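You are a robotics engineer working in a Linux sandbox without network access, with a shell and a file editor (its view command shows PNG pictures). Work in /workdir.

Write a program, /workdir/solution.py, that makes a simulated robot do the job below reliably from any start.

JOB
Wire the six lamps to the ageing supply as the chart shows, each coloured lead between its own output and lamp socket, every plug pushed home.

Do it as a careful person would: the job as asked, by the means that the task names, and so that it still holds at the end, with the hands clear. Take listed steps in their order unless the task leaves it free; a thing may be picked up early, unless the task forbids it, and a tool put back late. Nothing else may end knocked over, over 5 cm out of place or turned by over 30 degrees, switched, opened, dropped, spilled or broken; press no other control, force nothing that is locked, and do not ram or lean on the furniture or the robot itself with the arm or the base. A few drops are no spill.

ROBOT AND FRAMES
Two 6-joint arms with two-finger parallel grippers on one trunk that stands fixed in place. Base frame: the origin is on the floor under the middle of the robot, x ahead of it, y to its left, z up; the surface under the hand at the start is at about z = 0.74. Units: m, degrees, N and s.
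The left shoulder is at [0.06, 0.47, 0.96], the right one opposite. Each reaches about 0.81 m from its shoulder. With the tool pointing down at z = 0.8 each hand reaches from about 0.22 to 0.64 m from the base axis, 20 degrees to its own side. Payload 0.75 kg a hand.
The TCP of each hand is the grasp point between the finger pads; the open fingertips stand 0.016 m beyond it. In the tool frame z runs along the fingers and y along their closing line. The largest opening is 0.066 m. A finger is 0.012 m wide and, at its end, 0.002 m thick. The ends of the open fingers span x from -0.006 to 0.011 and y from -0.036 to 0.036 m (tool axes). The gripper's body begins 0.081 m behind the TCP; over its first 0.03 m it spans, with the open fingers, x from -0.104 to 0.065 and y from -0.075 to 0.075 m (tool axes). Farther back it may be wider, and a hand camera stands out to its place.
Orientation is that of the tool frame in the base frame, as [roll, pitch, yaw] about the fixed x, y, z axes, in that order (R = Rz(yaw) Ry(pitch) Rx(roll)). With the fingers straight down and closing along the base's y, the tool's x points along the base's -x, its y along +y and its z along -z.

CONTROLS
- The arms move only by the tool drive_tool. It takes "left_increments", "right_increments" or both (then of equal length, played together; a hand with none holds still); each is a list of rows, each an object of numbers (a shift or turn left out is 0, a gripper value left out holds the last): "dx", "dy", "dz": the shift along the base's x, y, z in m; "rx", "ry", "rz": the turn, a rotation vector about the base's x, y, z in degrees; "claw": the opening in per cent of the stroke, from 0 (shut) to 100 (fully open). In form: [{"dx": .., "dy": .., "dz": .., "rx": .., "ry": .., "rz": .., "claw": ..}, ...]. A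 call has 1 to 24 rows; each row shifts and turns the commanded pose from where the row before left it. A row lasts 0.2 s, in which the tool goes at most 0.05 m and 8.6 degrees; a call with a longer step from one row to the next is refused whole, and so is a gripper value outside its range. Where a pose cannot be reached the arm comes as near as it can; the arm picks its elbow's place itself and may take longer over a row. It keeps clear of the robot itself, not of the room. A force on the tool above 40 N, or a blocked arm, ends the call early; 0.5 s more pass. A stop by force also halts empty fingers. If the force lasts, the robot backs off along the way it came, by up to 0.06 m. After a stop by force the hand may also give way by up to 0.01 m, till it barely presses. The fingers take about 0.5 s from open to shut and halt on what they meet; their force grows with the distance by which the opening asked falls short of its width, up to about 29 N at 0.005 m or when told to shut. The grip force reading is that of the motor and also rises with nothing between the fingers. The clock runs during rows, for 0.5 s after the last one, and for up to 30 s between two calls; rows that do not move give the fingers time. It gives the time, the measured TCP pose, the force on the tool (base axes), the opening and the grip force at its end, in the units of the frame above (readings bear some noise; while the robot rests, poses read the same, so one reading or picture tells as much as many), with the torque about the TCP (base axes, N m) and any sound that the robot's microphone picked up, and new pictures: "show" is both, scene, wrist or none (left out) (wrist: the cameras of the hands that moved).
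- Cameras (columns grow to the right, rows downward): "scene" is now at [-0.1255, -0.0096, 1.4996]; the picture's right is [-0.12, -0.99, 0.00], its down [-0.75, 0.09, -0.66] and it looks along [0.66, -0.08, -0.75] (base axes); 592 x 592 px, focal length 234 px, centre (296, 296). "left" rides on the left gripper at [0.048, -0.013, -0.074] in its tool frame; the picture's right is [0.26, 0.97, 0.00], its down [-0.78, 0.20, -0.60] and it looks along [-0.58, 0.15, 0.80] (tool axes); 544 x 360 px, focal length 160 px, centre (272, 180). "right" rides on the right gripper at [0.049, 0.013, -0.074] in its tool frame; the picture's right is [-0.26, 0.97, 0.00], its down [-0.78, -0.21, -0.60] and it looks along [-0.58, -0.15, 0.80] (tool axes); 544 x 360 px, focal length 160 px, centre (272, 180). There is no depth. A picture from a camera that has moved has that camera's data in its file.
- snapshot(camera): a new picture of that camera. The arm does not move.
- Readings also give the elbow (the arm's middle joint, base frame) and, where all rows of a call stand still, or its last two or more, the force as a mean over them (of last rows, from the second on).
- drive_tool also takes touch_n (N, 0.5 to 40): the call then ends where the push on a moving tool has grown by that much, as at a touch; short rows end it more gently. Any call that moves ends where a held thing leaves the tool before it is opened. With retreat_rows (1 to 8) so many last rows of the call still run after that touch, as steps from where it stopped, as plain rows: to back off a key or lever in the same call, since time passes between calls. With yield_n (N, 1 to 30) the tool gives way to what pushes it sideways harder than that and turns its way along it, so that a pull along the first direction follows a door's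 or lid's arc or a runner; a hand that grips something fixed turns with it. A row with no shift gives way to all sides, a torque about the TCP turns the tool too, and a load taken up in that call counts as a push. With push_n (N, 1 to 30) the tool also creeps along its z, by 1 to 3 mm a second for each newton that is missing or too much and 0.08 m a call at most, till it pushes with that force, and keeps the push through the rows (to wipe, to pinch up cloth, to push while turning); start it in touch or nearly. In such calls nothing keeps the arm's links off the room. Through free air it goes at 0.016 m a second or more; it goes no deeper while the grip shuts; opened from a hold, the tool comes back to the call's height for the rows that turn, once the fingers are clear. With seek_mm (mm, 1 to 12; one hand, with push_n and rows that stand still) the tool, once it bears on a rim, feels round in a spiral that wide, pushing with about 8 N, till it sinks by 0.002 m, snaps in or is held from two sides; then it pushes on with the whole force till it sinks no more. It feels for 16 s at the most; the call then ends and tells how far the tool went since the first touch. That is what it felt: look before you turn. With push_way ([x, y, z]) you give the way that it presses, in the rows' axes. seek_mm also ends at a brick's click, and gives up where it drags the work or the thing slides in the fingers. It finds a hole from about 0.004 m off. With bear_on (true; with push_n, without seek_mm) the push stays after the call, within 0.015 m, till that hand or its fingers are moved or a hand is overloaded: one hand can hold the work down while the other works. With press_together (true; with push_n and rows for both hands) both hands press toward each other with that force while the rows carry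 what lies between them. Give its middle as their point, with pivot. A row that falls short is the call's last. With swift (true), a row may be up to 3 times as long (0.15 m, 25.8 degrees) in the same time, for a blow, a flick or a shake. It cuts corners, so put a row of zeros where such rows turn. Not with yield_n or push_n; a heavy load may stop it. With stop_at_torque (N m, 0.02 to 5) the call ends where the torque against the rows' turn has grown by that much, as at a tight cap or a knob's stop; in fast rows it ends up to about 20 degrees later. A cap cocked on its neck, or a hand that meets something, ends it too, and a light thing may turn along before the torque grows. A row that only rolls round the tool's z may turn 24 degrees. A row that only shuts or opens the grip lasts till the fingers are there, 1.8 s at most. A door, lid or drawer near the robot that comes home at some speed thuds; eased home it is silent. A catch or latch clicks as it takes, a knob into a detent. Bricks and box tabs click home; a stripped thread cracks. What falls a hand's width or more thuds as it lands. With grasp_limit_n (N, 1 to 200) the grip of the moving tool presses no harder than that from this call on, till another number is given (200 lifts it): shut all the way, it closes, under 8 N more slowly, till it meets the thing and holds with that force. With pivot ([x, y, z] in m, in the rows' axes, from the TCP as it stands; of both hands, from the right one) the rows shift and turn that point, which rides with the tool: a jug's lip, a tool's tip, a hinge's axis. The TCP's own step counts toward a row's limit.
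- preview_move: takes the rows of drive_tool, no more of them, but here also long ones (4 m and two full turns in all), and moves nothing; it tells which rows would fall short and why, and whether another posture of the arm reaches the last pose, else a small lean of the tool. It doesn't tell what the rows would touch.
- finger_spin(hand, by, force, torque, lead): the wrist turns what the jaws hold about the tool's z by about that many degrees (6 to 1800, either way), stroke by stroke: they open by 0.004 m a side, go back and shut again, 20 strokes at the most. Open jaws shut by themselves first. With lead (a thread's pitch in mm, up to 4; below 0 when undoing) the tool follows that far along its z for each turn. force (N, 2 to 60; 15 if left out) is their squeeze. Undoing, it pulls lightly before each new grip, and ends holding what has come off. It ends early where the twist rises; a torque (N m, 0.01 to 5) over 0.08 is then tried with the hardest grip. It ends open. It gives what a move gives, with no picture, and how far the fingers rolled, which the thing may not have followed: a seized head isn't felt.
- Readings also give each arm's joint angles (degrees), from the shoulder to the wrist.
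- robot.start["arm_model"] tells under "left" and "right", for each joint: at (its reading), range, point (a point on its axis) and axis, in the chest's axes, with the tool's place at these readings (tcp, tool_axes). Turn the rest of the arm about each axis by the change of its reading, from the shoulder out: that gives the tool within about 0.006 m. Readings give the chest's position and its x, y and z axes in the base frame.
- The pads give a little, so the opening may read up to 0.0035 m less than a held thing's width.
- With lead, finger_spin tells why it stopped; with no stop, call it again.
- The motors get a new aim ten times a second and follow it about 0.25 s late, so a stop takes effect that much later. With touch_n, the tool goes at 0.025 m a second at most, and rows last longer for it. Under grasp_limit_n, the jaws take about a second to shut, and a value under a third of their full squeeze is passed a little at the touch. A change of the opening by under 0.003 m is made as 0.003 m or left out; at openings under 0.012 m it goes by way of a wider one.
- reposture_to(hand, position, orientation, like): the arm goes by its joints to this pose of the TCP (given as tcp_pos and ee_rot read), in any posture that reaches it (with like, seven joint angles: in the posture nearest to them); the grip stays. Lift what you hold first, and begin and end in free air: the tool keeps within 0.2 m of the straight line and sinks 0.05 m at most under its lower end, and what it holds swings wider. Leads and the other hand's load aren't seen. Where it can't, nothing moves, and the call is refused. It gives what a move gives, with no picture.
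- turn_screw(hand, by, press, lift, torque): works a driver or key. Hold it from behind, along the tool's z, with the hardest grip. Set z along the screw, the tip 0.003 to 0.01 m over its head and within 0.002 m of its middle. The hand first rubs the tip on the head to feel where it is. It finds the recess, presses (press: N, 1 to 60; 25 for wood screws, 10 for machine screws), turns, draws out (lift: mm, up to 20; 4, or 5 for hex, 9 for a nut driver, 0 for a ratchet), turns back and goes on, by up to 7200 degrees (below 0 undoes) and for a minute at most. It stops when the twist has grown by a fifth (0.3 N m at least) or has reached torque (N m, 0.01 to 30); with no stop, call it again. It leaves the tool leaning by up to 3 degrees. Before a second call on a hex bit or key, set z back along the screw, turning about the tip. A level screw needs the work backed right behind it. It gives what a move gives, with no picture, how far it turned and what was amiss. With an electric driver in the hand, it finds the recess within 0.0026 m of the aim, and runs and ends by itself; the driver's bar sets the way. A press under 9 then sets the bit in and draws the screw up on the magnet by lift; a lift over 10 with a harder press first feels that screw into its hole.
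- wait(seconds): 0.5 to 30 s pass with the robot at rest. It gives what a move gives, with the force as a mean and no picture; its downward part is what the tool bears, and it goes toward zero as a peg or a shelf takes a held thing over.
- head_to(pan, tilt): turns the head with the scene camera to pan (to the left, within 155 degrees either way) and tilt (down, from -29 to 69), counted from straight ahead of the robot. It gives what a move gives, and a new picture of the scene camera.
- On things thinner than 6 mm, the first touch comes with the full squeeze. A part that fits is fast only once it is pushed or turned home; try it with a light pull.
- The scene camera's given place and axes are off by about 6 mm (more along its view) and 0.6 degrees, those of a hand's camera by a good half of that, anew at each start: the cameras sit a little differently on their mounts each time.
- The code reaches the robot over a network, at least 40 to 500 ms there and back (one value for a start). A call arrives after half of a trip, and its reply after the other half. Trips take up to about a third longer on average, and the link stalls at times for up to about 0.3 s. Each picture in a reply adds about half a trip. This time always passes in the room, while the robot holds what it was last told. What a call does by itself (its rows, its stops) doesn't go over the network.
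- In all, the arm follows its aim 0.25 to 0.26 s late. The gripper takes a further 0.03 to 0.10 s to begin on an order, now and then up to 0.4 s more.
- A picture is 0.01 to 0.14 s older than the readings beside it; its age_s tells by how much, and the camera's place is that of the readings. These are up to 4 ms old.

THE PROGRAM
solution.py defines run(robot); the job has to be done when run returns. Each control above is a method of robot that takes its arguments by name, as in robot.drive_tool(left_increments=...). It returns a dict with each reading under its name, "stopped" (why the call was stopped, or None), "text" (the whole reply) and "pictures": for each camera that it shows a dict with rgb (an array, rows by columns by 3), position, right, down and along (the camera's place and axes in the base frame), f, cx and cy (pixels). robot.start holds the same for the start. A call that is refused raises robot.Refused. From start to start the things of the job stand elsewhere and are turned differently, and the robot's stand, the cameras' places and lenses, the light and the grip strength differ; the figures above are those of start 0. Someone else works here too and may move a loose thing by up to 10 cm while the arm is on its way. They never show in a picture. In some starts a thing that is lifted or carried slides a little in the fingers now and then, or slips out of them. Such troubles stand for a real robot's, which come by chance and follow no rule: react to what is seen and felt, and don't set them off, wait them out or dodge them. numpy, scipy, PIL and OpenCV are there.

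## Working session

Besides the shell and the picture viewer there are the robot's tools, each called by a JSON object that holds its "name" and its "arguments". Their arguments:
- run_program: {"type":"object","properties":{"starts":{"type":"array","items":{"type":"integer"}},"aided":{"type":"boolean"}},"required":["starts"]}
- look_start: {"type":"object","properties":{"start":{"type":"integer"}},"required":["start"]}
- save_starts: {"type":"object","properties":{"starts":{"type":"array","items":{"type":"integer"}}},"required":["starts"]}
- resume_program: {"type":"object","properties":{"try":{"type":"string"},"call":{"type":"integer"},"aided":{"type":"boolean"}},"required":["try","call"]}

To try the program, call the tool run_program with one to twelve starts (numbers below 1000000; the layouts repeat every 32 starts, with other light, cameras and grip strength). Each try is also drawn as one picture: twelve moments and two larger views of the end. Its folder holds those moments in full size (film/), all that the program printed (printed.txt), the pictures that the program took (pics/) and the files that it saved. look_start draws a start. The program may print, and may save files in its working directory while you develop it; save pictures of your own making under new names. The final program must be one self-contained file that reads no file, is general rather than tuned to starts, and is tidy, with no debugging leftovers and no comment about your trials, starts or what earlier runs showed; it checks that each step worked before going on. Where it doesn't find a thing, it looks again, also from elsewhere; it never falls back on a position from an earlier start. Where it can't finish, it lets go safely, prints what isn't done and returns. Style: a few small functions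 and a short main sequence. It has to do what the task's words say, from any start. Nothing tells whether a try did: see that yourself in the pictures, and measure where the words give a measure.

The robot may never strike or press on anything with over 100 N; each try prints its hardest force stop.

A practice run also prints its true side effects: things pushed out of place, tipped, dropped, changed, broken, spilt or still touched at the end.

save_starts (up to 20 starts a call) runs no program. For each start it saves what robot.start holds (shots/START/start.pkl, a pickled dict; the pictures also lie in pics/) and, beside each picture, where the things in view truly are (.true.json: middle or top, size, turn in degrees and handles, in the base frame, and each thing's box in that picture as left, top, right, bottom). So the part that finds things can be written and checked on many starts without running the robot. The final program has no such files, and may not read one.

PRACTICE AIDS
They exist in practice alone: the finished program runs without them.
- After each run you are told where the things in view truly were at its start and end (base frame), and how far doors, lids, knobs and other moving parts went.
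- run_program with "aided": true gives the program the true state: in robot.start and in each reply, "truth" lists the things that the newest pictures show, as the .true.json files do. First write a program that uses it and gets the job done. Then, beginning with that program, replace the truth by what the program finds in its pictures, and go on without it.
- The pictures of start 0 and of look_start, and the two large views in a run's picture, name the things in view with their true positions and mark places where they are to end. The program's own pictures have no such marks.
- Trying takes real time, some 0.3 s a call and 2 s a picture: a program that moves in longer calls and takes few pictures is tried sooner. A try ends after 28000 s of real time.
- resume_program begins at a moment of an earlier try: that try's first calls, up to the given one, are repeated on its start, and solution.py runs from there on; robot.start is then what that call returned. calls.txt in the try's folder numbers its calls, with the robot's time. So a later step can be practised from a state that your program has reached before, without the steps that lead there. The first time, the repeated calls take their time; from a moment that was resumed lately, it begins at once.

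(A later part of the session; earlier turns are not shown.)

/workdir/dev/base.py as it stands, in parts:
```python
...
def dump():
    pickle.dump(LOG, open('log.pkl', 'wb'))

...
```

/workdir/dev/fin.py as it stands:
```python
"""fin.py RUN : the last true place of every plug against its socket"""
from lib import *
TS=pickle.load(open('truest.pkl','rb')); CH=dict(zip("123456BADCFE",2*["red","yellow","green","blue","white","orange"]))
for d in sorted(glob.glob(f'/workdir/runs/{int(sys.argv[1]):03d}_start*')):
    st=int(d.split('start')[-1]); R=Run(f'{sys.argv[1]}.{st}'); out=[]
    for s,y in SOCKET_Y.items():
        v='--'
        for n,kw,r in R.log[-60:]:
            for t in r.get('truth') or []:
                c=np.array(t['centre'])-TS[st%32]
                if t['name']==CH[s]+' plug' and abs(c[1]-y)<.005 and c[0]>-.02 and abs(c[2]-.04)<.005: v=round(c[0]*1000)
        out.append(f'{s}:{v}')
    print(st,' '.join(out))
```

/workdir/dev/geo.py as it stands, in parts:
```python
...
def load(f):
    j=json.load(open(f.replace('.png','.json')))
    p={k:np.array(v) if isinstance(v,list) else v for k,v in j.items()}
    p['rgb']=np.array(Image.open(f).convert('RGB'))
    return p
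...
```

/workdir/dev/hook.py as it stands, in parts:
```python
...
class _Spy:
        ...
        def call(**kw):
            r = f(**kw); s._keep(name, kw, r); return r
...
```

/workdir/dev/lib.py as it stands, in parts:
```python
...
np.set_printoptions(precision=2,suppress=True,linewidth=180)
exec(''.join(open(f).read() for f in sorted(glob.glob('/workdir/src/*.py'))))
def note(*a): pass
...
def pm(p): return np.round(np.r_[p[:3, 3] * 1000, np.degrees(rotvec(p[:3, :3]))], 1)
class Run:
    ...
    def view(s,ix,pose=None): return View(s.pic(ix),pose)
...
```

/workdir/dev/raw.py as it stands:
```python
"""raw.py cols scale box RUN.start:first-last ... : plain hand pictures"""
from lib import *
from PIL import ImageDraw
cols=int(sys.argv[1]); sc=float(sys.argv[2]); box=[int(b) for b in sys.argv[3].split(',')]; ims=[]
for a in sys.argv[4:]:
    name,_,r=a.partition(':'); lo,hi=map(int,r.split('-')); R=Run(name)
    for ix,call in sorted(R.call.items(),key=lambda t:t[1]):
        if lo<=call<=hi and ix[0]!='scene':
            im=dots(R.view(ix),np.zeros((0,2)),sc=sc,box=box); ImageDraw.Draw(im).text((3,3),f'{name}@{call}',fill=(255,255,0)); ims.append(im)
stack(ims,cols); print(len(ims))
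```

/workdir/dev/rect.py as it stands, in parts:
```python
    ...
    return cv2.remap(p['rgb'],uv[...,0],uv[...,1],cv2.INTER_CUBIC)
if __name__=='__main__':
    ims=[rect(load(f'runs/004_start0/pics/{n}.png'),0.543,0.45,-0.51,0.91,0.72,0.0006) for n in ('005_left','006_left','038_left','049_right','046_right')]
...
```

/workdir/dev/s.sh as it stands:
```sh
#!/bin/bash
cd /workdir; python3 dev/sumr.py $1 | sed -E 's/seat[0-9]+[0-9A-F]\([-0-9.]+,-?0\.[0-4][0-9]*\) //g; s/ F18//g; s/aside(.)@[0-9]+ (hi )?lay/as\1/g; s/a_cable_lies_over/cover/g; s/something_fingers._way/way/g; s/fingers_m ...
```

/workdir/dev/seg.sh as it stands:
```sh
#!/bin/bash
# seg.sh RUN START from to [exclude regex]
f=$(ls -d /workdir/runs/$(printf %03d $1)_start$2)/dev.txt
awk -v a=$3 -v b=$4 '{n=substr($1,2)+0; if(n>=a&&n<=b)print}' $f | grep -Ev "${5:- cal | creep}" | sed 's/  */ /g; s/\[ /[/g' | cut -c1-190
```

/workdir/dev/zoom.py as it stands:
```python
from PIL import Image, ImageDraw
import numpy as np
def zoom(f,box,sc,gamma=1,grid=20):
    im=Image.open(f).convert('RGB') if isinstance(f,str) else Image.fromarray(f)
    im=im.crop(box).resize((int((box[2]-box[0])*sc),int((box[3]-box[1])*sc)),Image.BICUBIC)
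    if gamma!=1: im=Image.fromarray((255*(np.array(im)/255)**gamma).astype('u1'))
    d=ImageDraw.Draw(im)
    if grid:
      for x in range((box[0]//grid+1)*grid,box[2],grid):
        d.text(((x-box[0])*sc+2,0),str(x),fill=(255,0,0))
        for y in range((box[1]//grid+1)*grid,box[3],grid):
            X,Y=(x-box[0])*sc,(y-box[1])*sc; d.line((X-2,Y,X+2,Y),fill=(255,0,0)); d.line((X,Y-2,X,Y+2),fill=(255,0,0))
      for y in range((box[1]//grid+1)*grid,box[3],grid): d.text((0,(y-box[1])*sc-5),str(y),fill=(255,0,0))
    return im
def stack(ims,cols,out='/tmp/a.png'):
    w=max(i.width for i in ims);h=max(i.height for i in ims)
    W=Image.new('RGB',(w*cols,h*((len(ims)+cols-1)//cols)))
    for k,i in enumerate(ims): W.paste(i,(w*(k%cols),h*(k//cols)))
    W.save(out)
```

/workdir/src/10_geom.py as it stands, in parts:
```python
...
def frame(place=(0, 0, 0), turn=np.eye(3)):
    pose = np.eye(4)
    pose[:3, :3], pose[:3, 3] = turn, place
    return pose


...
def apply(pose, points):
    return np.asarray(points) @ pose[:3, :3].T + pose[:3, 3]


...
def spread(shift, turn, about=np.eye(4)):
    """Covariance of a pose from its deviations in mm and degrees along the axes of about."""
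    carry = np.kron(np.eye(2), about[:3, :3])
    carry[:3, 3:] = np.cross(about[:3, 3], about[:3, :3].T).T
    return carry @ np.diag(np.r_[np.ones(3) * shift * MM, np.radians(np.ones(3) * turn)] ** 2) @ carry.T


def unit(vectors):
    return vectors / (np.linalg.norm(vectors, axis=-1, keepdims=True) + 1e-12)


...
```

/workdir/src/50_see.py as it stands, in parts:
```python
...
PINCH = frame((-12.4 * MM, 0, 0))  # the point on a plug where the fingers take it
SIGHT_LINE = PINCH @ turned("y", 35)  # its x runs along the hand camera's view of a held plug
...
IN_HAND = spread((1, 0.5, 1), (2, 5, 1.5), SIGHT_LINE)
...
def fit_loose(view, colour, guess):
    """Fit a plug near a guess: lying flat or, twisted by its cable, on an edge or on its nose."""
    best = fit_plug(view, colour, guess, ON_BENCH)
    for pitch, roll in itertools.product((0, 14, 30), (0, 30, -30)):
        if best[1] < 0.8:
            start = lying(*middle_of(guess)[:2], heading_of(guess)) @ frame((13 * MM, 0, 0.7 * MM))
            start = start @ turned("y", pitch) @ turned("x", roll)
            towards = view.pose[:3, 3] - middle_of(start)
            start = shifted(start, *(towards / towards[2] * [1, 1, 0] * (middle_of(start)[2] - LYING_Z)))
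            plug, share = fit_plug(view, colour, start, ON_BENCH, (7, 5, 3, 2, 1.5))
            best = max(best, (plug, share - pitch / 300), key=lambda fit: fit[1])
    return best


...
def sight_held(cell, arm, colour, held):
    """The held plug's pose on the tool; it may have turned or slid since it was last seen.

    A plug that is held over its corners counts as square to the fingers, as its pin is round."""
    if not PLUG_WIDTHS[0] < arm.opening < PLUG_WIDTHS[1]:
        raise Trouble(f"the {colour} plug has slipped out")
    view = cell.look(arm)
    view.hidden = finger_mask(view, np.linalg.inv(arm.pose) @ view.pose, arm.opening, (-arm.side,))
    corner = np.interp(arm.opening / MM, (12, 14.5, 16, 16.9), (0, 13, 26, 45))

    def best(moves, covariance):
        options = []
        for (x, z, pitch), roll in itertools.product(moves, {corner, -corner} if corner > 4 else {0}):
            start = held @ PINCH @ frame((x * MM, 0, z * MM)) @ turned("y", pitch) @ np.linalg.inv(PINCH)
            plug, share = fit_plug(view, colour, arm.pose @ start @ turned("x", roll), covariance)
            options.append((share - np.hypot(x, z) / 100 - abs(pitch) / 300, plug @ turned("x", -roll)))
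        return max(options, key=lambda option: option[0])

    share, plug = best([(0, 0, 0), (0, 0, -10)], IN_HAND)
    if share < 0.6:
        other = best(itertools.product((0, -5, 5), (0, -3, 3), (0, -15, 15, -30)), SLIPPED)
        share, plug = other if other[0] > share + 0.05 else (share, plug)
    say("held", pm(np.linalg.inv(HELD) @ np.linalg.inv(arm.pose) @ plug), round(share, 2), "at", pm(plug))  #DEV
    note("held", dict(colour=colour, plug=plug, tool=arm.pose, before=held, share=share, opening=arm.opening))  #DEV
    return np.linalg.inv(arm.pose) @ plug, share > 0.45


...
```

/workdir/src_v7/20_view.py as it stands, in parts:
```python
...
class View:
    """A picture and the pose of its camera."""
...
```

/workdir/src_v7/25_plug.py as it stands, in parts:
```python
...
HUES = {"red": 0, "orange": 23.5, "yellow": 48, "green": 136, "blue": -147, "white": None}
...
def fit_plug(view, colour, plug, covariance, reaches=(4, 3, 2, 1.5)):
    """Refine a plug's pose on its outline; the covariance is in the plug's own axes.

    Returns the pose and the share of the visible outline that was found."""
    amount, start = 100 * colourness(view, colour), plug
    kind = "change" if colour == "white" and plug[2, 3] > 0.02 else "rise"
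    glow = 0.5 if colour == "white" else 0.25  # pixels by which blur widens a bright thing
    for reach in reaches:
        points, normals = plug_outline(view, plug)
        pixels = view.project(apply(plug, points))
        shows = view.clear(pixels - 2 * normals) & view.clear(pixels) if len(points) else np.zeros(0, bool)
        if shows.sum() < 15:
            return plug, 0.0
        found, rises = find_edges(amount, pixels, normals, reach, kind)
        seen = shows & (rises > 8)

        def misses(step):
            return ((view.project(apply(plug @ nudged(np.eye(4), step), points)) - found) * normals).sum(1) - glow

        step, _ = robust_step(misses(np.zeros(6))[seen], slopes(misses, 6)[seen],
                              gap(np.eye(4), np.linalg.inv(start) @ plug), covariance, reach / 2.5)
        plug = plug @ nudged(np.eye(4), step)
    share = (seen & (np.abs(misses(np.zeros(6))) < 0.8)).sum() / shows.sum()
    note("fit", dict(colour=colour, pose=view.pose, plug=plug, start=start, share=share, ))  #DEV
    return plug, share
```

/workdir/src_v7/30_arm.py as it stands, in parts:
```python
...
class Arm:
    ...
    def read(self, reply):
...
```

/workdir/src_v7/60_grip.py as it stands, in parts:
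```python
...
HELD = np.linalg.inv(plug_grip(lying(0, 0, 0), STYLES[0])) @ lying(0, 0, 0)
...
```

```bash
cd /workdir; cp -r src src_v8; sh dev/s.sh 026; cd dev; python3 fin.py 26
```

```text
start114 651 calls: | rB | bC | gD | r1 | oE aso196 ; tug209 ; | o6 | b4 | g3 | wF asw407 ; | w5 miss493 STOP493 | yA asy539 ; | y2
start115 761 calls: | gD | wF asw77 ; | w5 miss160 miss182 miss203 miss225 lay226 ; hi | oE | o6 hi | rB | r1 | bC | b4 hi T481:way ; tug491 | yA | b4 miss585 STOP585 | y2 | g3 T665:way ; tug674 ;
start119 638 calls: | gD | oE lay80 ; | o6 hi | yA | y2 | rB | r1 | g3 | wF asw379 ; | w5 | bC | b4 reseat@556 STOP571 re4(-2.2)@578 STOP593
start120 628 calls: | oE | o6 hi | bC hi | b4 hi | rB twin@194 hi | r1 hi | gD | g3 | wF asw371 ; | w5 | yA asy475 ; T487:no_lies ; | y2 T533:no_lies ; tug542 ;
start121 649 calls: | rB | oE hi lay79 ; | gD | bC | wF asw217 T218:stopped_row_1_(right_h STOP218 ; | w5 lay299 ; | o6 | yA T395:cover ; | y2 tug443 ; | r1 | g3 | b4 STOP617
start132 667 calls: | wF asw39 ; | w5 hi | oE lay148 ; | o6 | bC | b4 | yA asy329 ; | y2 | rB | r1 T463:no_lies ; tug473 ; | gD | g3 lay593 ;
start135 611 calls: | wF | w5 | oE lay119 ; | o6 | rB | r1 hi | gD | g3 | bC | b4 | yA asy469 ; | y2 tug523 ;
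start139 702 calls: | rB miss64 | bC | gD | g3 | wF asw235 ; w14 | w5 | oE T327:cover ; | o6 tug377 ; | yA asidey@440 T443:cover ; T450:cover ; tug459 ; hi | y2 | r1 T564:cover ; tug573 ; | b4
start140 638 calls: | oE lay39 ; lay60 ; hi T82:way ; w17 | o6 | bC hi | b4 | rB | r1 | gD | g3 | wF asw421 ; | w5 | yA asy521 ; | y2
start141 676 calls: | wF asw43 ; | w5 re5(-1.8)@134 | oE | o6 re6(-1.8)@235 | yA hi lay270 ; | y2 | rB lay378 ; | r1 | gD | g3 | bC | b4 lay602 ;
start97 897 calls: | oE | bC | o6 | yA asy157 ; | y2 STOP242 | rB | r1 hi miss323 lay325 POP329 seat3392(-1.6,0.95) outC@345 ; T354:cover ; tug363 ; | gD | g3 | wF asw524 ; | w5 | bC | b4 hi lay673 ; hi reseat@727 re2(-1.8)@760 seat789A(-2.6,0.78) seat791A(-2.9,0.82) seat793A(-3.7,0.77) pullA@793 POP802 seat810E(-2.0,0.94) | yA
start98 577 calls: | bC | yA | rB | r1 | wF asw196 ; | w5 STOP279 | oE lay297 ; | o6 | b4 | y2 | gD | g3
114 1:-9 2:-9 3:-9 4:-9 5:-9 6:-- A:-9 B:-9 C:-9 D:-9 E:-- F:-9
115 1:-9 2:-9 3:-9 4:-9 5:-9 6:-- A:-9 B:-9 C:-9 D:-9 E:-- F:-9
119 1:-9 2:-9 3:-9 4:-9 5:-10 6:-9 A:-9 B:-9 C:-9 D:-9 E:-9 F:-9
120 1:-9 2:-9 3:-9 4:-9 5:-9 6:-- A:-9 B:-9 C:-9 D:-9 E:-- F:-9
121 1:-9 2:-9 3:-9 4:-9 5:-10 6:-9 A:-9 B:-10 C:-9 D:-9 E:-9 F:-9
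132 1:-9 2:-9 3:-9 4:-9 5:-9 6:-9 A:-9 B:-9 C:-9 D:-9 E:-10 F:-9
135 1:-9 2:-9 3:-9 4:-9 5:-9 6:-9 A:-9 B:-9 C:-9 D:-9 E:-9 F:-9
139 1:-9 2:-9 3:-10 4:-9 5:-9 6:-- A:-9 B:-10 C:-10 D:-9 E:-9 F:-9
140 1:-9 2:-9 3:-9 4:-9 5:-9 6:-9 A:-9 B:-10 C:-9 D:-9 E:-9 F:-9
141 1:-10 2:-9 3:-10 4:-9 5:-10 6:-10 A:-9 B:-9 C:-9 D:-9 E:-9 F:-9
97 1:-9 2:-9 3:-9 4:-9 5:-9 6:-9 A:-10 B:-10 C:-9 D:-9 E:-10 F:-10
98 1:-10 2:-9 3:-10 4:-9 5:-10 6:-- A:-9 B:-9 C:-10 D:-9 E:-- F:-9
```

```bash
cd /workdir && sh dev/seg.sh 26 115 125 250 " cal | creep| push " | cut -c1-150; cd dev; python3 raw.py 6 1.6 200,70,345,215 26.115:138-210 26.114:470-497 25.89:895-925
```

```text
[125] found white 1.20[-133 -519 -7] 0.80[-30 -439 -22] 0.68[-206 -501 157] 0.66[-209 -334 135]
[125] ===== white 5 3 0
[125] pick right (15, 27, 10) True [-133.1 -519.7 6.5 0. 0. -7.5]
[128] sight 0.96[-132.6 -517.2 6.1 3. 4. -8. ]
[128] cover 0.0
[130] sight 0.91[-131.8 -517.8 6.6 0.2 -0.1 -8.5]
[130] cover 0.0
[130] high False
[135] sunk [2.21 -0.46 -0.53] [-6.7 3.8 13.1]
[136] closed [2.21 -0.46 -0.53] 0.012 [-3.6 2.8 5.1]
[138] held [3.1 -0.2 -2.4 0.2 7.1 0.2] 0.66 at [-147.8 -511.6 59.5 9.8 7.4 7.5]
[141] held [2.9 -1.3 -2.3 0.3 7.1 -2.1] 0.67 at [-81.4 -82.9 54.4 -1.5 0.2 -2. ]
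[145] held [3.4 -1.9 -2.7 0.5 7.1 -3.5] 0.78 at [-32.4 -75. 38.6 0.1 -0.3 -1. ]
[160] pushed 18 [-8.5 -69.1 40.3 0.2 0.2 -0.5] [-5.8 -7.2 0.7] 
[160] touch
[162] held [3.4 -2.3 -2.9 0.9 6.9 -4.2] 0.68 at [-64.4 -70. 38.4 0.4 0.2 -1.8]
[166] held [4. -2.4 -2.9 1.3 5.9 -4. ] 0.75 at [-31.7 -73.6 40. 1. -0.8 0.4]
[182] pushed 18 [-7.3 -72.1 38.6 0.6 -1.4 1.4] [-0.9 -1.6 -1.2] 
[182] touch
[184] held [4.4 -2.5 -2.1 0.7 4.3 -4.4] 0.61 at [-66.7 -71.5 37.2 -0.3 -3.1 1.1]
[188] held [4.3 -1.9 -3.2 0.7 6. -2.2] 0.75 at [-31.1 -73.8 40.1 0.2 1.7 2.3]
[203] pushed 18 [-6.3 -72.2 38.8 -0.5 1.8 2.9] [-3.8 -3.4 -1.4] 
[203] touch
[205] held [4.3 -1.8 -2.8 1.2 2.5 -1.6] 0.64 at [-63.8 -71.4 38.1 -0. -1.4 3.7]
[209] held [4.3 -1.3 -3. 1.7 2.6 -1. ] 0.74 at [-31. -74.9 39. 0.7 0.2 0.5]
[225] pushed 18 [-6.3 -71.7 37.4 0.2 -0.2 1.2] [-4.1 -6.6 -0.5] 
[225] touch
[226] lay down [-0.1 -0.09 0. ] False
[234] found white 1.15[-97 -86 60] 0.82[-130 -283 -120] 0.79[-155 -286 -150] 0.76[-51 -423 -60]
[234] ===== white 5 4 0
[234] pick right (0, 21, 0) True [-97.5 -86.7 6.5 0. 0. 60. ]
[237] sight 0.95[-98.3 -84.5 5.8 -3.1 -0.6 59.1]
[237] cover 0.0
[239] sight 0.82[-112.4 -108.2 6.3 -2.9 -2.5 -120.9]
[239] cover 0.0
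[239] high True
[244] sunk [-0.22 0.04 1.02] [2.1 1.2 3.6]
[245] closed [-0.22 0.04 1.02] 0.012 [0.7 0.8 3.1]
[247] held [2.9 1.1 -1.4 -2.1 -4. 3. ] 0.75 at [-99.1 -84. 50.7 -2.9 0.2 61.9]
[249] held [3.5 1.1 -1.6 -3.5 -4.7 3.3] 0.66 at [-76. -76.8 62.3 -3.2 -1.1 0.2]
19
```

View /tmp/a.png

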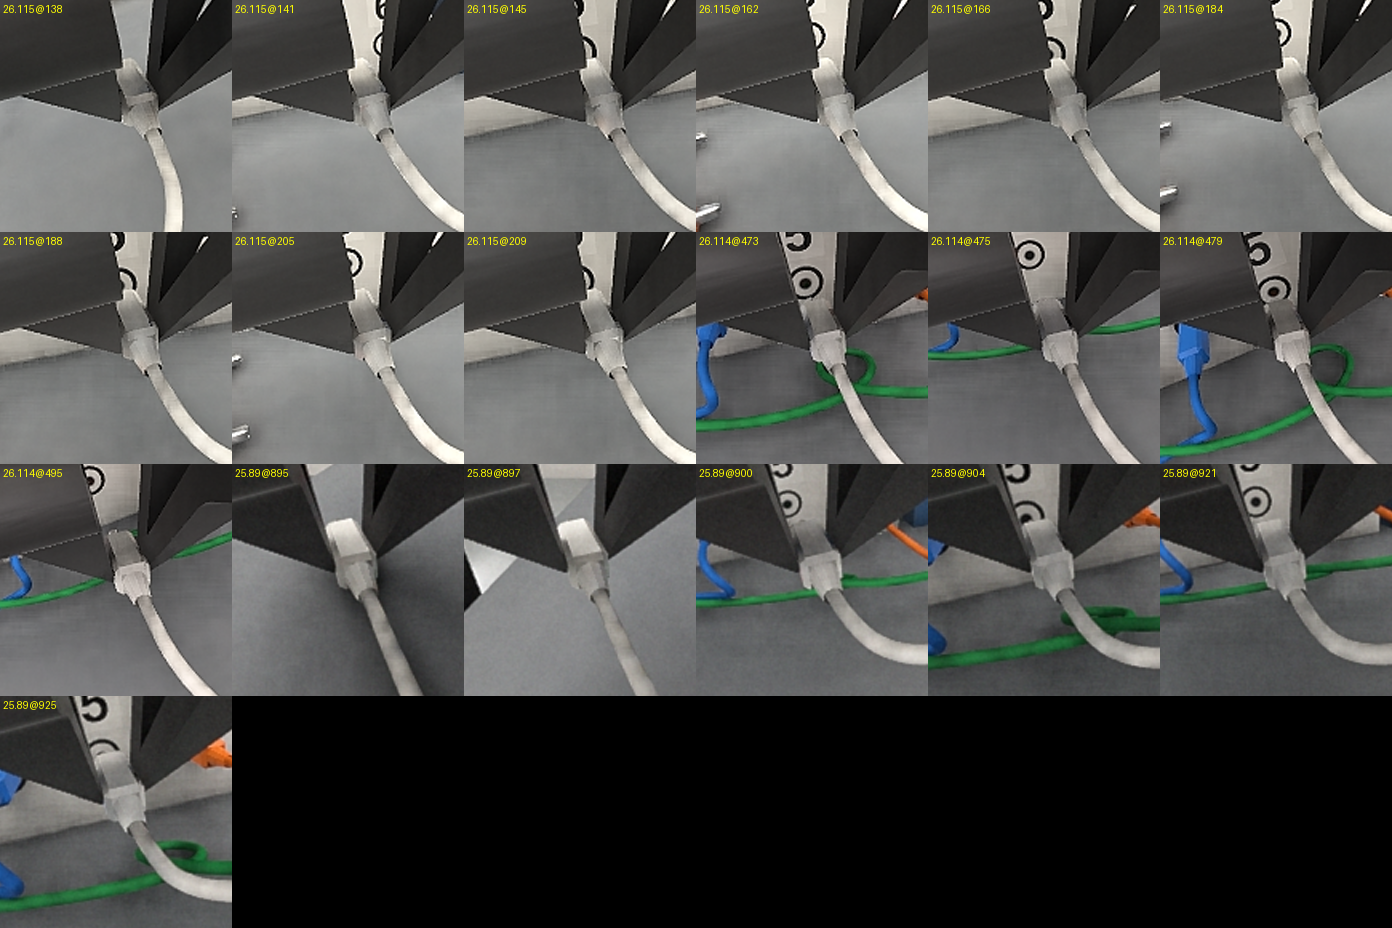

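```bash
cd /workdir/dev && cat t22.py t23.py t24.py | head -90; python3 - <<'E'
from lib import *
R=Run('26.115'); print([t for t in R.log[145][2]['truth'] if 'white' in t['name']])
E
```

```text
"""t22.py RUN.start from to : in-hand fits against the truth"""
from lib import *
TS=pickle.load(open('truest.pkl','rb'))
R=Run(sys.argv[1]); st=int(sys.argv[1].split('.')[1])%32; lo,hi=int(sys.argv[2]),int(sys.argv[3])
for k,ix,d in R.notes:
    if k=='held' and lo<=R.call[ix]<=hi:
        i=R.call[ix]; c=apply(d['plug'],(-.009,0,0))
        T=[t for t in R.log[i][2].get('truth') or [] if t['name']==d['colour']+' plug']
        if not T: continue
        t=min(T,key=lambda t:np.linalg.norm(np.array(t['centre'])-TS[st]-c))
        print(i,d['colour'],'believed',c*1000,'true-believed',(np.array(t['centre'])-TS[st]-c)*1000,'pitch %.0f true %.0f'%(np.degrees(np.arcsin(d['plug'][2,0])),t['tilt']-90),'yaw %.0f true %.0f'%(heading_of(d['plug']),(t['yaw']+90+90)%180-90),'sh %.2f'%d['share'],'w',d['opening']*1000)
"""t23.py RUN : error of the held plug on its first approach"""
from lib import *
TS=pickle.load(open('truest.pkl','rb')); rows=[]
for d in sorted(glob.glob(f'/workdir/runs/{int(sys.argv[1]):03d}_start*')):
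    st=int(d.split('start')[-1]); R=Run(f'{sys.argv[1]}.{st}'); last=-99
    for k,ix,d in R.notes:
        if k!='held': continue
        i=R.call[ix]; c=apply(d['plug'],(-.0095,0,0))
        if not(-.047<c[0]<-.035 and abs(c[2]-.04)<.006): continue
        first=i-last>25; last=i
        T=[t for t in R.log[i][2].get('truth') or [] if t['name']==d['colour']+' plug']
        if not T or not first: continue
        t=min(T,key=lambda t:np.linalg.norm(np.array(t['centre'])-TS[st%32]-c)); e=(np.array(t['centre'])-TS[st%32]-c)*1000
        if np.linalg.norm(e)>14: continue
        dp=t['tilt']-90-np.degrees(np.arcsin(d['plug'][2,0])); tipz=e[2]+19.5*np.radians(dp)
        rows.append((d['colour'],st,i,*e,dp,tipz,tipz+.38*e[0]))
for c in HUES:
    a=np.array([r[3:] for r in rows if r[0]==c])
    if len(a): print(c,len(a),'mean',a.mean(0),'sd',a.std(0),'x:',np.round(a[:,0],1))
a=np.array([r[3:] for r in rows]); print('all (x,y,z,pitch,tipz,tipz off ray)',a.mean(0),a.std(0))
"""collect bench and in-hand sightings with their truth"""
from lib import *
import re
TS=pickle.load(open('truest.pkl','rb')); bench=[]; hand=[]
for run in sys.argv[1:]:
  for d in sorted(glob.glob(f'/workdir/runs/{int(run):03d}_start*')):
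    st=int(d.split('start')[-1]); R=Run(f'{run}.{st}'); at={c:ix for ix,c in R.call.items()}
    cal={ix:d for k,ix,d in R.notes if k=='calibrate'}
    def truth(i,colour,c):
        T=[t for t in R.log[i][2].get('truth') or [] if t['name']==colour+' plug']
        if not T: return None
        t=min(T,key=lambda t:np.linalg.norm(np.array(t['centre'])-TS[st%32]-c))
        return (np.array(t['centre'])-TS[st%32],t['tilt']) if np.linalg.norm(np.array(t['centre'])-TS[st%32]-c)<.014 else None
    for l in open(d+'/dev.txt'):
        m=re.match(r'\[(\d+)\] high',l)
        if m:
            i=int(m[1]); ix=at[i]; f=max((d for k,j,d in R.notes if k=='fit' and j==ix),key=lambda d:d['share']-30*max(0,np.linalg.norm(middle_of(d['plug'])[:2]-cal[ix]['tool'][:2,3])-.015))
            t=truth(i,f['colour'],apply(f['plug'],(-.0095,0,0)))
            if t: bench.append(dict(pic=R.pic(ix),pose=f['pose'],tool=cal[ix]['tool'],opening=cal[ix]['opening'],colour=f['colour'],plug=f['plug'],truth=t,id=(run,st,i),side=1 if ix[0]=='left' else -1))
    last=-99
    for k,ix,f in R.notes:
        if k!='held': continue
        i=R.call[ix]; c=apply(f['plug'],(-.0095,0,0))
        if not(-.047<c[0]<-.035 and abs(c[2]-.04)<.006): continue
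        first=i-last>25; last=i; t=truth(i,f['colour'],c)
        pose=[d for k,j,d in R.notes if k=='fit' and j==ix][0]['pose']
        if first and t: hand.append(dict(pic=R.pic(ix),pose=pose,tool=f['tool'],opening=f['opening'],colour=f['colour'],plug=f['plug'],truth=t,id=(run,st,i),side=1 if ix[0]=='left' else -1))
pickle.dump((bench,hand),open('/tmp/sight.pkl','wb')); print(len(bench),len(hand))
[{'name': 'white lead', 'centre': [0.379, -0.298, 0.766], 'corners': [[0.397, -0.133, 0.768], [0.422, -0.455, 0.779], [0.454, -0.464, 0.78], [0.422, -0.125, 0.777]], 'top_z': 0.78}, {'name': 'white plug', 'centre': [0.448, -0.123, 0.782], 'size': [0.013, 0.013, 0.038], 'yaw': 173.0, 'tilt': 100, 'foot_top_z': [0.772, 0.792]}, {'name': 'white plug', 'centre': [0.481, -0.464, 0.78], 'size': [0.013, 0.013, 0.038], 'yaw': -90.0, 'tilt': 90, 'foot_top_z': [0.772, 0.788]}]
```

```bash
cd /workdir/dev && cat > t50.py <<'E'
"""collect sequences of held sightings with truth"""
from lib import *
TS=pickle.load(open('truest.pkl','rb')); seqs=[]
for d in sorted(glob.glob('/workdir/runs/02[2-6]_start*')):
    st=int(d.split('start')[-1]); R=Run(f'{d.split("/")[-1][:3]}.{st}')
    if st%32==21: continue
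    cal={ix:d for k,ix,d in R.notes if k=='calibrate'}; last=None
    for k,ix,f in R.notes:
        if k!='held': continue
        i=R.call[ix]; c=apply(f['plug'],(-.0095,0,0))
        if last is None or np.abs(last-f['before']).max()>1e-9: seqs.append(dict(id=(d[-12:],i),colour=f['colour'],side=1 if ix[0]=='left' else -1,before=f['before'],steps=[]))
        last=np.linalg.inv(f['tool'])@f['plug']
        T=[t for t in R.log[i][2].get('truth') or [] if t['name']==f['colour']+' plug']; t=None
        if T:
            t=min(T,key=lambda t:np.linalg.norm(np.array(t['centre'])-TS[st%32]-c))
            t=(np.array(t['centre'])-TS[st%32],t['tilt']) if np.linalg.norm(np.array(t['centre'])-TS[st%32]-c)<.014 else None
        near=-.047<c[0]<-.035 and abs(c[2]-.04)<.006
        if len(seqs[-1]['steps'])<3:
            seqs[-1]['steps'].append(dict(file=R.files[ix[0]][ix[1]],pic=R.pics[ix],pose=[d for k,j,d in R.notes if k=='fit' and j==ix][0]['pose'],tool=f['tool'],opening=f['opening'],plug=f['plug'],truth=t,near=near,share=f['share']))
seqs=[s for s in seqs if s['steps'][-1]['near'] and s['steps'][-1]['truth']]
pickle.dump(seqs,open('/tmp/seqs.pkl','wb')); print(len(seqs))
for c in HUES:
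    a=np.array([pm(np.linalg.inv(HELD)@np.linalg.inv(s['steps'][-1]['tool'])@s['steps'][-1]['plug'])*[1,s['side'],1,s['side'],1,s['side']] for s in seqs if s['colour']==c])
    print(c,len(a),a.mean(0),a.std(0))
E
python3 t50.py
cat > t51.py <<'E'
from lib import *
import lib
from multiprocessing import Pool
seqs=pickle.load(open('/tmp/seqs.pkl','rb'))
class A: pass
def replay(s):
    held=s['before']
    for st in s['steps']:
        p=dict(st['pic']); p['rgb']=np.array(Image.open(st['file']).convert('RGB')); v=View(p,st['pose'])
        arm=A(); arm.opening=st['opening']; arm.pose=st['tool']; arm.side=s['side']; cell=A(); cell.look=lambda a:v
        held,sure=lib.sight_held(cell,arm,s['colour'],held)
    plug=st['tool']@held; e=(st['truth'][0]-apply(plug,(-.0095,0,0)))*1000
    dp=st['truth'][1]-90-np.degrees(np.arcsin(plug[2,0])); tipz=e[2]+19.5*np.radians(dp)
    yaw=pm(np.linalg.inv(HELD)@held)[5]
    return (*e,dp,tipz+.38*e[0],e[1]-19.5*np.radians(yaw),sure)
def run(label,colours=('white',)):
    for c in colours:
        S=[s for s in seqs if s['colour']==c]
        with Pool(2) as P: a=np.array(P.map(replay,S))
        print(label,c,len(a),'mean',a.mean(0),'sd',a.std(0)[:-1],'big z',(abs(a[:,4])>2).sum(),'y',(abs(a[:,5])>2).sum())
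    return a
if __name__=='__main__': run('v0',('white','red','green'))
E
time python3 t51.py
```

```text
636
red 125 [ 0.56 -0.25 -0.84  0.64 -2.13 -1.1 ] [1.97 0.47 2.3  1.37 4.6  0.94]
orange 7 [-0.63 -0.01 -1.14  0.7   5.31 -0.34] [ 1.05  0.18  3.06  0.85 16.22  0.82]
yellow 124 [ 0.65 -0.01 -0.59  0.3  -1.5  -0.67] [1.88 0.43 1.92 1.24 4.7  0.97]
green 122 [ 0.13  0.32 -0.81  0.06 -1.28 -0.04] [1.43 0.46 1.65 1.26 3.73 0.89]
blue 132 [-0.07  0.11 -0.48 -0.1  -1.27 -0.29] [1.83 0.44 1.94 1.02 5.33 0.96]
white 126 [ 0.84  0.1  -0.57  0.28 -1.46 -0.33] [1.91 0.61 2.33 1.67 5.34 1.28]
v0 white 126 mean [-0.18  0.26  0.44 -1.43 -0.11  0.17  1.  ] sd [1.38 0.53 0.89 2.85 1.44 0.81] big z 11 y 4
v0 red 125 mean [ 0.03  0.02  0.32 -1.08 -0.04  0.38  1.  ] sd [0.68 0.44 0.63 1.29 0.66 0.6 ] big z 1 y 1
v0 green 122 mean [-0.98  0.17  1.01 -1.32  0.18  0.19  1.  ] sd [0.79 0.52 0.66 1.16 0.52 0.69] big z 0 y 0
real	0m37.789s
user	1m5.958s
sys	0m0.850s
```

```bash
cd /workdir/dev && cat > t52.py <<'E'
from t51 import *
import inspect as I_
import importlib
src=''.join(open(f).read() for f in sorted(glob.glob('/workdir/src/*.py')))
def fn(name):
    a=src.index('def '+name+'('); b=src.index('\n\n\n',a); return src[a:b]
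def variant(label,subs,colours=('white',),**consts):
    code={n:fn(n) for n in ('sight_held','fit_plug')}
    for n,a,b in subs:
        assert a in code[n],a; code[n]=code[n].replace(a,b)
    old={k:getattr(lib,k) for k in consts}
    for k,v in consts.items(): setattr(lib,k,v)
    for c in code.values(): exec(c,lib.__dict__)
    a=run(label,colours)
    for k,v in old.items(): setattr(lib,k,v)
    return a
def squared(held):
    along = unit(held[:3, 0] * [1, 0, 1]); across = np.array([0, -np.sign(along[0]), 0])
    return frame(apply(held, PINCH[:3, 3]) * [1, 0, 1], np.c_[along, across, np.cross(along, across)]) @ np.linalg.inv(PINCH)
lib.squared=squared
SQ=('sight_held','start = held @ PINCH','start = squared(held) @ PINCH')
LOG=('fit_plug','    glow = ','    if kind=="change": amount=(150*np.log(view.rgb.mean(-1)+30)).astype(np.float32)\n    glow = ')
def G(g): return ('fit_plug','glow = 0.5 if colour == "white"',f'glow = {g} if kind=="change" else 0.5 if colour == "white"')
def ST(s): return ('sight_held','[(0, 0, 0), (0, 0, -10)]',s)
if __name__=='__main__':
    variant('sq',[SQ],('white','red'))
    variant('sq log',[SQ,LOG])
    variant('sq g0',[SQ,G(0)])
    variant('sq log g0',[SQ,LOG,G(0)])
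    variant('sq 3st',[SQ,ST('[(0,0,0),(0,0,-10),(0,0,8)]')])
    variant('sq 1st',[SQ,ST('[(0,0,0)]')])
    variant('sq tight',[SQ],IN_HAND=spread((1, 0.4, 0.6), (1, 2.5, 1), SIGHT_LINE))
E
time python3 t52.py
```

```text
sq white 126 mean [-0.07  0.24  0.28 -1.15 -0.14  0.16  1.  ] sd [1.46 0.49 0.9  3.26 1.24 0.68] big z 9 y 3
sq red 125 mean [ 0.08  0.    0.3  -0.91  0.02  0.32  1.  ] sd [0.63 0.44 0.6  1.4  0.76 0.57] big z 2 y 1
sq log white 126 mean [ 0.36  0.2   0.05 -1.12 -0.19  0.15  1.  ] sd [1.28 0.47 0.87 3.91 2.13 0.62] big z 14 y 2
sq g0 white 126 mean [ 1.64  0.07 -0.94 -2.29 -1.09 -0.01  1.  ] sd [1.33 0.43 0.83 2.77 1.42 0.6 ] big z 16 y 1
sq log g0 white 126 mean [ 1.89  0.04 -1.22 -1.59 -1.04  0.03  1.  ] sd [1.68 0.44 0.83 4.62 1.92 0.54] big z 20 y 0
sq 3st white 126 mean [-0.01  0.24  0.29 -0.7   0.05  0.19  1.  ] sd [1.47 0.48 1.02 3.78 1.61 0.66] big z 9 y 2
sq 1st white 126 mean [-0.18  0.23  0.35 -0.39  0.15  0.19  1.  ] sd [2.11 0.51 1.08 4.94 2.19 0.62] big z 14 y 2
sq tight white 126 mean [ 0.04  0.24  0.19 -1.44 -0.29  0.16  1.  ] sd [1.27 0.48 0.67 2.08 0.95 0.57] big z 7 y 2
real	2m37.523s
user	4m44.872s
sys	0m1.639s
```

```bash
cd /workdir/dev && cat > t53.py <<'E'
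from t52 import *
S=[s for s in seqs if s['colour']=='white']
a=variant('sq tight',[SQ],('red','blue','yellow','white'),IN_HAND=spread((1, 0.4, 0.6), (1, 2.5, 1), SIGHT_LINE))
for s,r in zip(S,a):
    if abs(r[4])>1.8 or abs(r[5])>1.8: print(s['id'],r,[round(t['opening']*1000,1) for t in s['steps']])
variant('sq tighter',[SQ],('red','white'),IN_HAND=spread((0.6, 0.3, 0.4), (1, 1.5, 0.7), SIGHT_LINE))
variant('sq t2',[SQ],('red','white'),IN_HAND=spread((1, 0.4, 1), (1, 2.5, 1), SIGHT_LINE))
variant('sq t3 g.65',[SQ,G(0.65)],('white',),IN_HAND=spread((1, 0.4, 0.6), (1, 2.5, 1), SIGHT_LINE))
variant('v0',[],('blue','yellow'))
E
time python3 t53.py
```

```text
sq tight red 125 mean [ 0.13 -0.04  0.26 -0.7   0.07  0.21  1.  ] sd [0.68 0.43 0.6  1.22 0.61 0.49] big z 1 y 0
sq tight blue 132 mean [ 0.02  0.03  0.31 -0.74  0.06  0.11  1.  ] sd [0.64 0.36 0.55 1.63 0.63 0.47] big z 1 y 0
sq tight yellow 124 mean [-0.13 -0.15  0.46 -1.03  0.06  0.03  1.  ] sd [0.78 0.47 0.63 1.16 0.55 0.51] big z 0 y 0
sq tight white 126 mean [ 0.04  0.24  0.19 -1.44 -0.29  0.16  1.  ] sd [1.27 0.48 0.67 2.08 0.95 0.57] big z 7 y 2
('/023_start34', 621) [ -2.48   0.55   0.13 -12.43  -5.04  -0.23   1.  ] [12.0, 12.0, 12.0]
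('/023_start36', 635) [ 1.08  0.52 -2.14 -2.32 -2.52  0.86  1.  ] [11.8, 11.8, 11.8]
('/023_start38', 573) [-1.02 -0.45 -0.52 -7.31 -3.4  -1.03  1.  ] [12.0, 12.0, 12.0]
('/023_start44', 487) [-0.2   0.02 -0.4  -5.54 -2.36  0.06  1.  ] [11.9, 11.9, 11.9]
('/023_start46', 430) [-3.61 -1.69 -1.58 -0.63 -3.17 -2.48  1.  ] [12.1, 12.1, 12.1]
('/024_start51', 661) [-8.84  0.11  1.38 -4.09 -3.37  0.28  1.  ] [11.9, 11.9, 11.9]
('025_start100', 1089) [-1.41 -1.63  0.42  0.5   0.06 -2.41  1.  ] [12.0, 12.2, 12.0]
('026_start114', 467) [-0.46 -0.2  -0.2  -5.09 -2.11 -0.13  1.  ] [12.0, 12.0, 12.0]
('026_start141', 108) [ 1.21  0.14 -0.14  4.81  1.96  0.48  1.  ] [12.0, 12.0, 12.0]
sq tighter red 125 mean [ 0.28 -0.03  0.16 -0.32  0.16  0.17  0.99] sd [0.7  0.45 0.59 1.33 0.64 0.49] big z 1 y 0
sq tighter white 126 mean [ 0.02  0.25  0.2  -1.04 -0.14  0.19  1.  ] sd [1.88 0.41 0.82 3.36 1.37 0.47] big z 6 y 0
sq t2 red 125 mean [ 0.12 -0.04  0.26 -0.77  0.04  0.21  1.  ] sd [0.69 0.42 0.63 1.25 0.73 0.48] big z 1 y 0
sq t2 white 126 mean [-0.06  0.22  0.23 -1.49 -0.3   0.15  1.  ] sd [1.44 0.52 0.84 2.38 1.21 0.6 ] big z 9 y 2
sq t3 g.65 white 126 mean [-0.62  0.29  0.66 -1.2   0.02  0.2   1.  ] sd [1.56 0.51 0.82 2.6  1.24 0.65] big z 7 y 2
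v0 blue 132 mean [-0.16 -0.02  0.43 -1.12 -0.01  0.08  0.99] sd [0.64 0.37 0.54 1.01 0.5  0.57] big z 0 y 0
v0 yellow 124 mean [-0.24 -0.16  0.53 -1.27  0.01  0.07  1.  ] sd [0.76 0.48 0.56 1.03 0.53 0.59] big z 0 y 0
real	2m31.348s
user	4m31.091s
sys	0m2.371s
```

```bash
cd /workdir && sh dev/seg.sh 26 97 715 830 " cal | creep| push |cover|sight" | cut -c1-130; cd dev; python3 - <<'E'
from lib import *
R=Run('26.97'); TS=pickle.load(open('truest.pkl','rb')); last=None
for i,(n,kw,r) in enumerate(R.log):
    T=[np.round((np.array(t['centre'])-TS[1])*1000).astype(int).tolist()+[t['tilt']] for t in r.get('truth') or [] if t['name']=='yellow plug' and t['centre'][1]>0.38 and t['centre'][2]>0.77]
    if T and T!=last: print(i,T); last=T
E
python3 raw.py 4 1.0 100,20,450,340 26.97:787-793 26.97:895-897; cp /tmp/a.png /tmp/b.png; python3 scm.py 2 26.97:690,815,897 26.139:702
```

```text
[718] pushed 12 [0.4 -25.4 39.2 -9.9 -1.6 -0.2] [-17.7 23.9 2.4] snap
[723] seated 4 [-0.3 -0.2 -0. 77. -1.9 -1.4] 0.94
[725] seated F [-0.2 0.1 -0. 0.1 0.3 -0.9] 0.94
[727] seated E [-1.5 -0.2 0.1 0.6 -0.4 -1.1] 0.96
[727] EVENT reseat
[734] sunk [-0.08 -0.18 -0.78] [1.4 0.8 3.9]
[735] closed [-0.08 -0.18 -0.78] 0.0119 [-2. -0.1 5.6]
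[743] pushed 18 [-0.2 -320.1 39.1 -9.9 -0.6 1.1] [-5.3 -1.2 2.2] 
[747] seated E [-1.4 -0.1 0.1 -9.3 0.1 -0.2] 0.97
[749] seated D [0. -0.2 -0. -2.2 0.3 -0.9] 0.96
[751] seated 6 [-0.7 -0.1 -0. -0.7 -0.2 -0.3] 0.96
[753] seated 5 [1.3 -0.2 0. -2. -0.3 -0.1] 0.87
[755] seated 4 [-0.5 0.3 -0. -8.2 0.3 -1.6] 0.96
[758] seated 3 [-0.3 0.2 -0.2 12.1 -0.4 0.4] 0.9
[760] seated 2 [-1.8 -0.2 -0.1 94.4 -2.2 -0.6] 0.92
[760] EVENT reseat
[767] sunk [-0.76 -2.07 0.15] [0.2 0.1 3.7]
[768] closed [-0.76 -2.07 0.15] 0.0119 [0.3 -0.2 4.1]
[777] pushed 18 [0.3 74.9 39.6 -0.4 -0.1 -0.6] [-8.3 8.7 3.3] 
[781] seated 2 [0.1 0.2 -0.9 89.3 -0.3 -0.9] 0.92
[783] seated 1 [-0.7 -0.1 0.2 91.6 1.1 0.8] 0.96
[785] seated C [-0.1 0. -0.1 89.8 0.6 -0.1] 0.94
[787] seated B [-0.5 -0.3 0. 0.9 -0.3 2.9] 0.96
[789] seated A [-2.6 -1.6 0.2 11. 1.3 10.8] 0.78
[791] seated A [-2.9 -1.7 0.4 7.8 3.2 10.5] 0.82
[793] seated A [-3.7 -1.9 0.7 6.2 3.6 10.6] 0.77
[793] EVENT pullA
[800] sunk [0.62 0.01 0.69] [0.8 -0.2 4.2]
[801] closed [0.62 0.01 0.69] 0.0121 [0.5 0.2 6.1]
[808] seated F [-0.3 -0.1 0. 1.4 -0.2 -1.1] 0.9
[810] seated E [-2. 0. 0.4 -10.1 0.3 -0.1] 0.94
[812] seated D [-0.1 -0.1 -0.1 0.7 0. -0.9] 0.96
[814] seated 6 [-0.6 -0.1 -0.1 -0.7 -0.1 -0.5] 0.94
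[816] seated 5 [-0.4 0. -0.1 -2.3 0.1 0.2] 0.89
[818] seated 4 [-0.6 0.4 -0.1 -7.2 0.1 -2.1] 0.96
[821] seated 3 [-0.3 -0.1 -0.3 9. 0. -0.1] 0.94
[823] seated 2 [-0.1 -0. -0.1 94.7 -1.1 -0.5] 0.93
[825] seated 1 [-0.1 -0.2 -0.3 1.3 -0.5 1.7] 0.96
[827] seated C [-0.3 0. 0. 89.8 0.2 0. ] 0.96
[829] seated B [-0.5 -0.2 -0. -0.2 -0.2 2.7] 0.92
158 [[-162, 432, 61, 58]]
159 [[-176, 534, 64, 87]]
180 [[-89, 410, 64, 88]]
182 [[-56, 415, 39, 88]]
183 [[-48, 412, 40, 89]]
184 [[-43, 413, 40, 89]]
185 [[-42, 413, 40, 89]]
186 [[-38, 413, 40, 89]]
187 [[-34, 413, 40, 89]]
188 [[-29, 415, 39, 88]]
189 [[-24, 414, 40, 88]]
190 [[-22, 413, 40, 89]]
191 [[-22, 414, 40, 88]]
192 [[-20, 413, 41, 89]]
193 [[-18, 414, 40, 88]]
194 [[-17, 414, 40, 88]]
195 [[-16, 414, 40, 88]]
196 [[-15, 414, 41, 88]]
197 [[-14, 414, 41, 88]]
199 [[-13, 414, 41, 88]]
200 [[-9, 414, 40, 89]]
219 [[-183, 542, 58, 90], [-9, 414, 40, 89]]
221 [[-9, 414, 40, 89]]
224 [[-9, 414, 40, 90]]
329 [[-9, 413, 40, 90]]
331 [[-10, 412, 40, 90]]
332 [[-10, 413, 40, 90]]
666 [[-10, 413, 40, 91]]
674 [[-10, 410, 40, 90]]
676 [[-10, 410, 40, 91]]
678 [[-11, 412, 40, 91]]
680 [[-11, 413, 40, 91]]
698 [[-11, 411, 40, 90]]
706 [[-11, 411, 40, 91]]
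801 [[-11, 413, 40, 91]]
802 [[-81, 408, 41, 91]]
843 [[-106, 400, 57, 90]]
844 [[-107, 400, 57, 90]]
845 [[-92, 410, 61, 88]]
847 [[-56, 412, 39, 89]]
848 [[-48, 413, 40, 89]]
849 [[-41, 414, 40, 89]]
851 [[-36, 414, 40, 89]]
852 [[-33, 414, 41, 89]]
853 [[-29, 415, 41, 89]]
854 [[-25, 414, 40, 89]]
855 [[-20, 414, 40, 89]]
856 [[-18, 414, 40, 89]]
857 [[-17, 414, 40, 88]]
859 [[-15, 414, 40, 89]]
861 [[-14, 414, 40, 89]]
862 [[-13, 414, 40, 89]]
863 [[-9, 414, 40, 89]]
865 [[-9, 414, 40, 90]]
866 [[-9, 413, 40, 90]]
867 [[-10, 413, 40, 90]]
4
```

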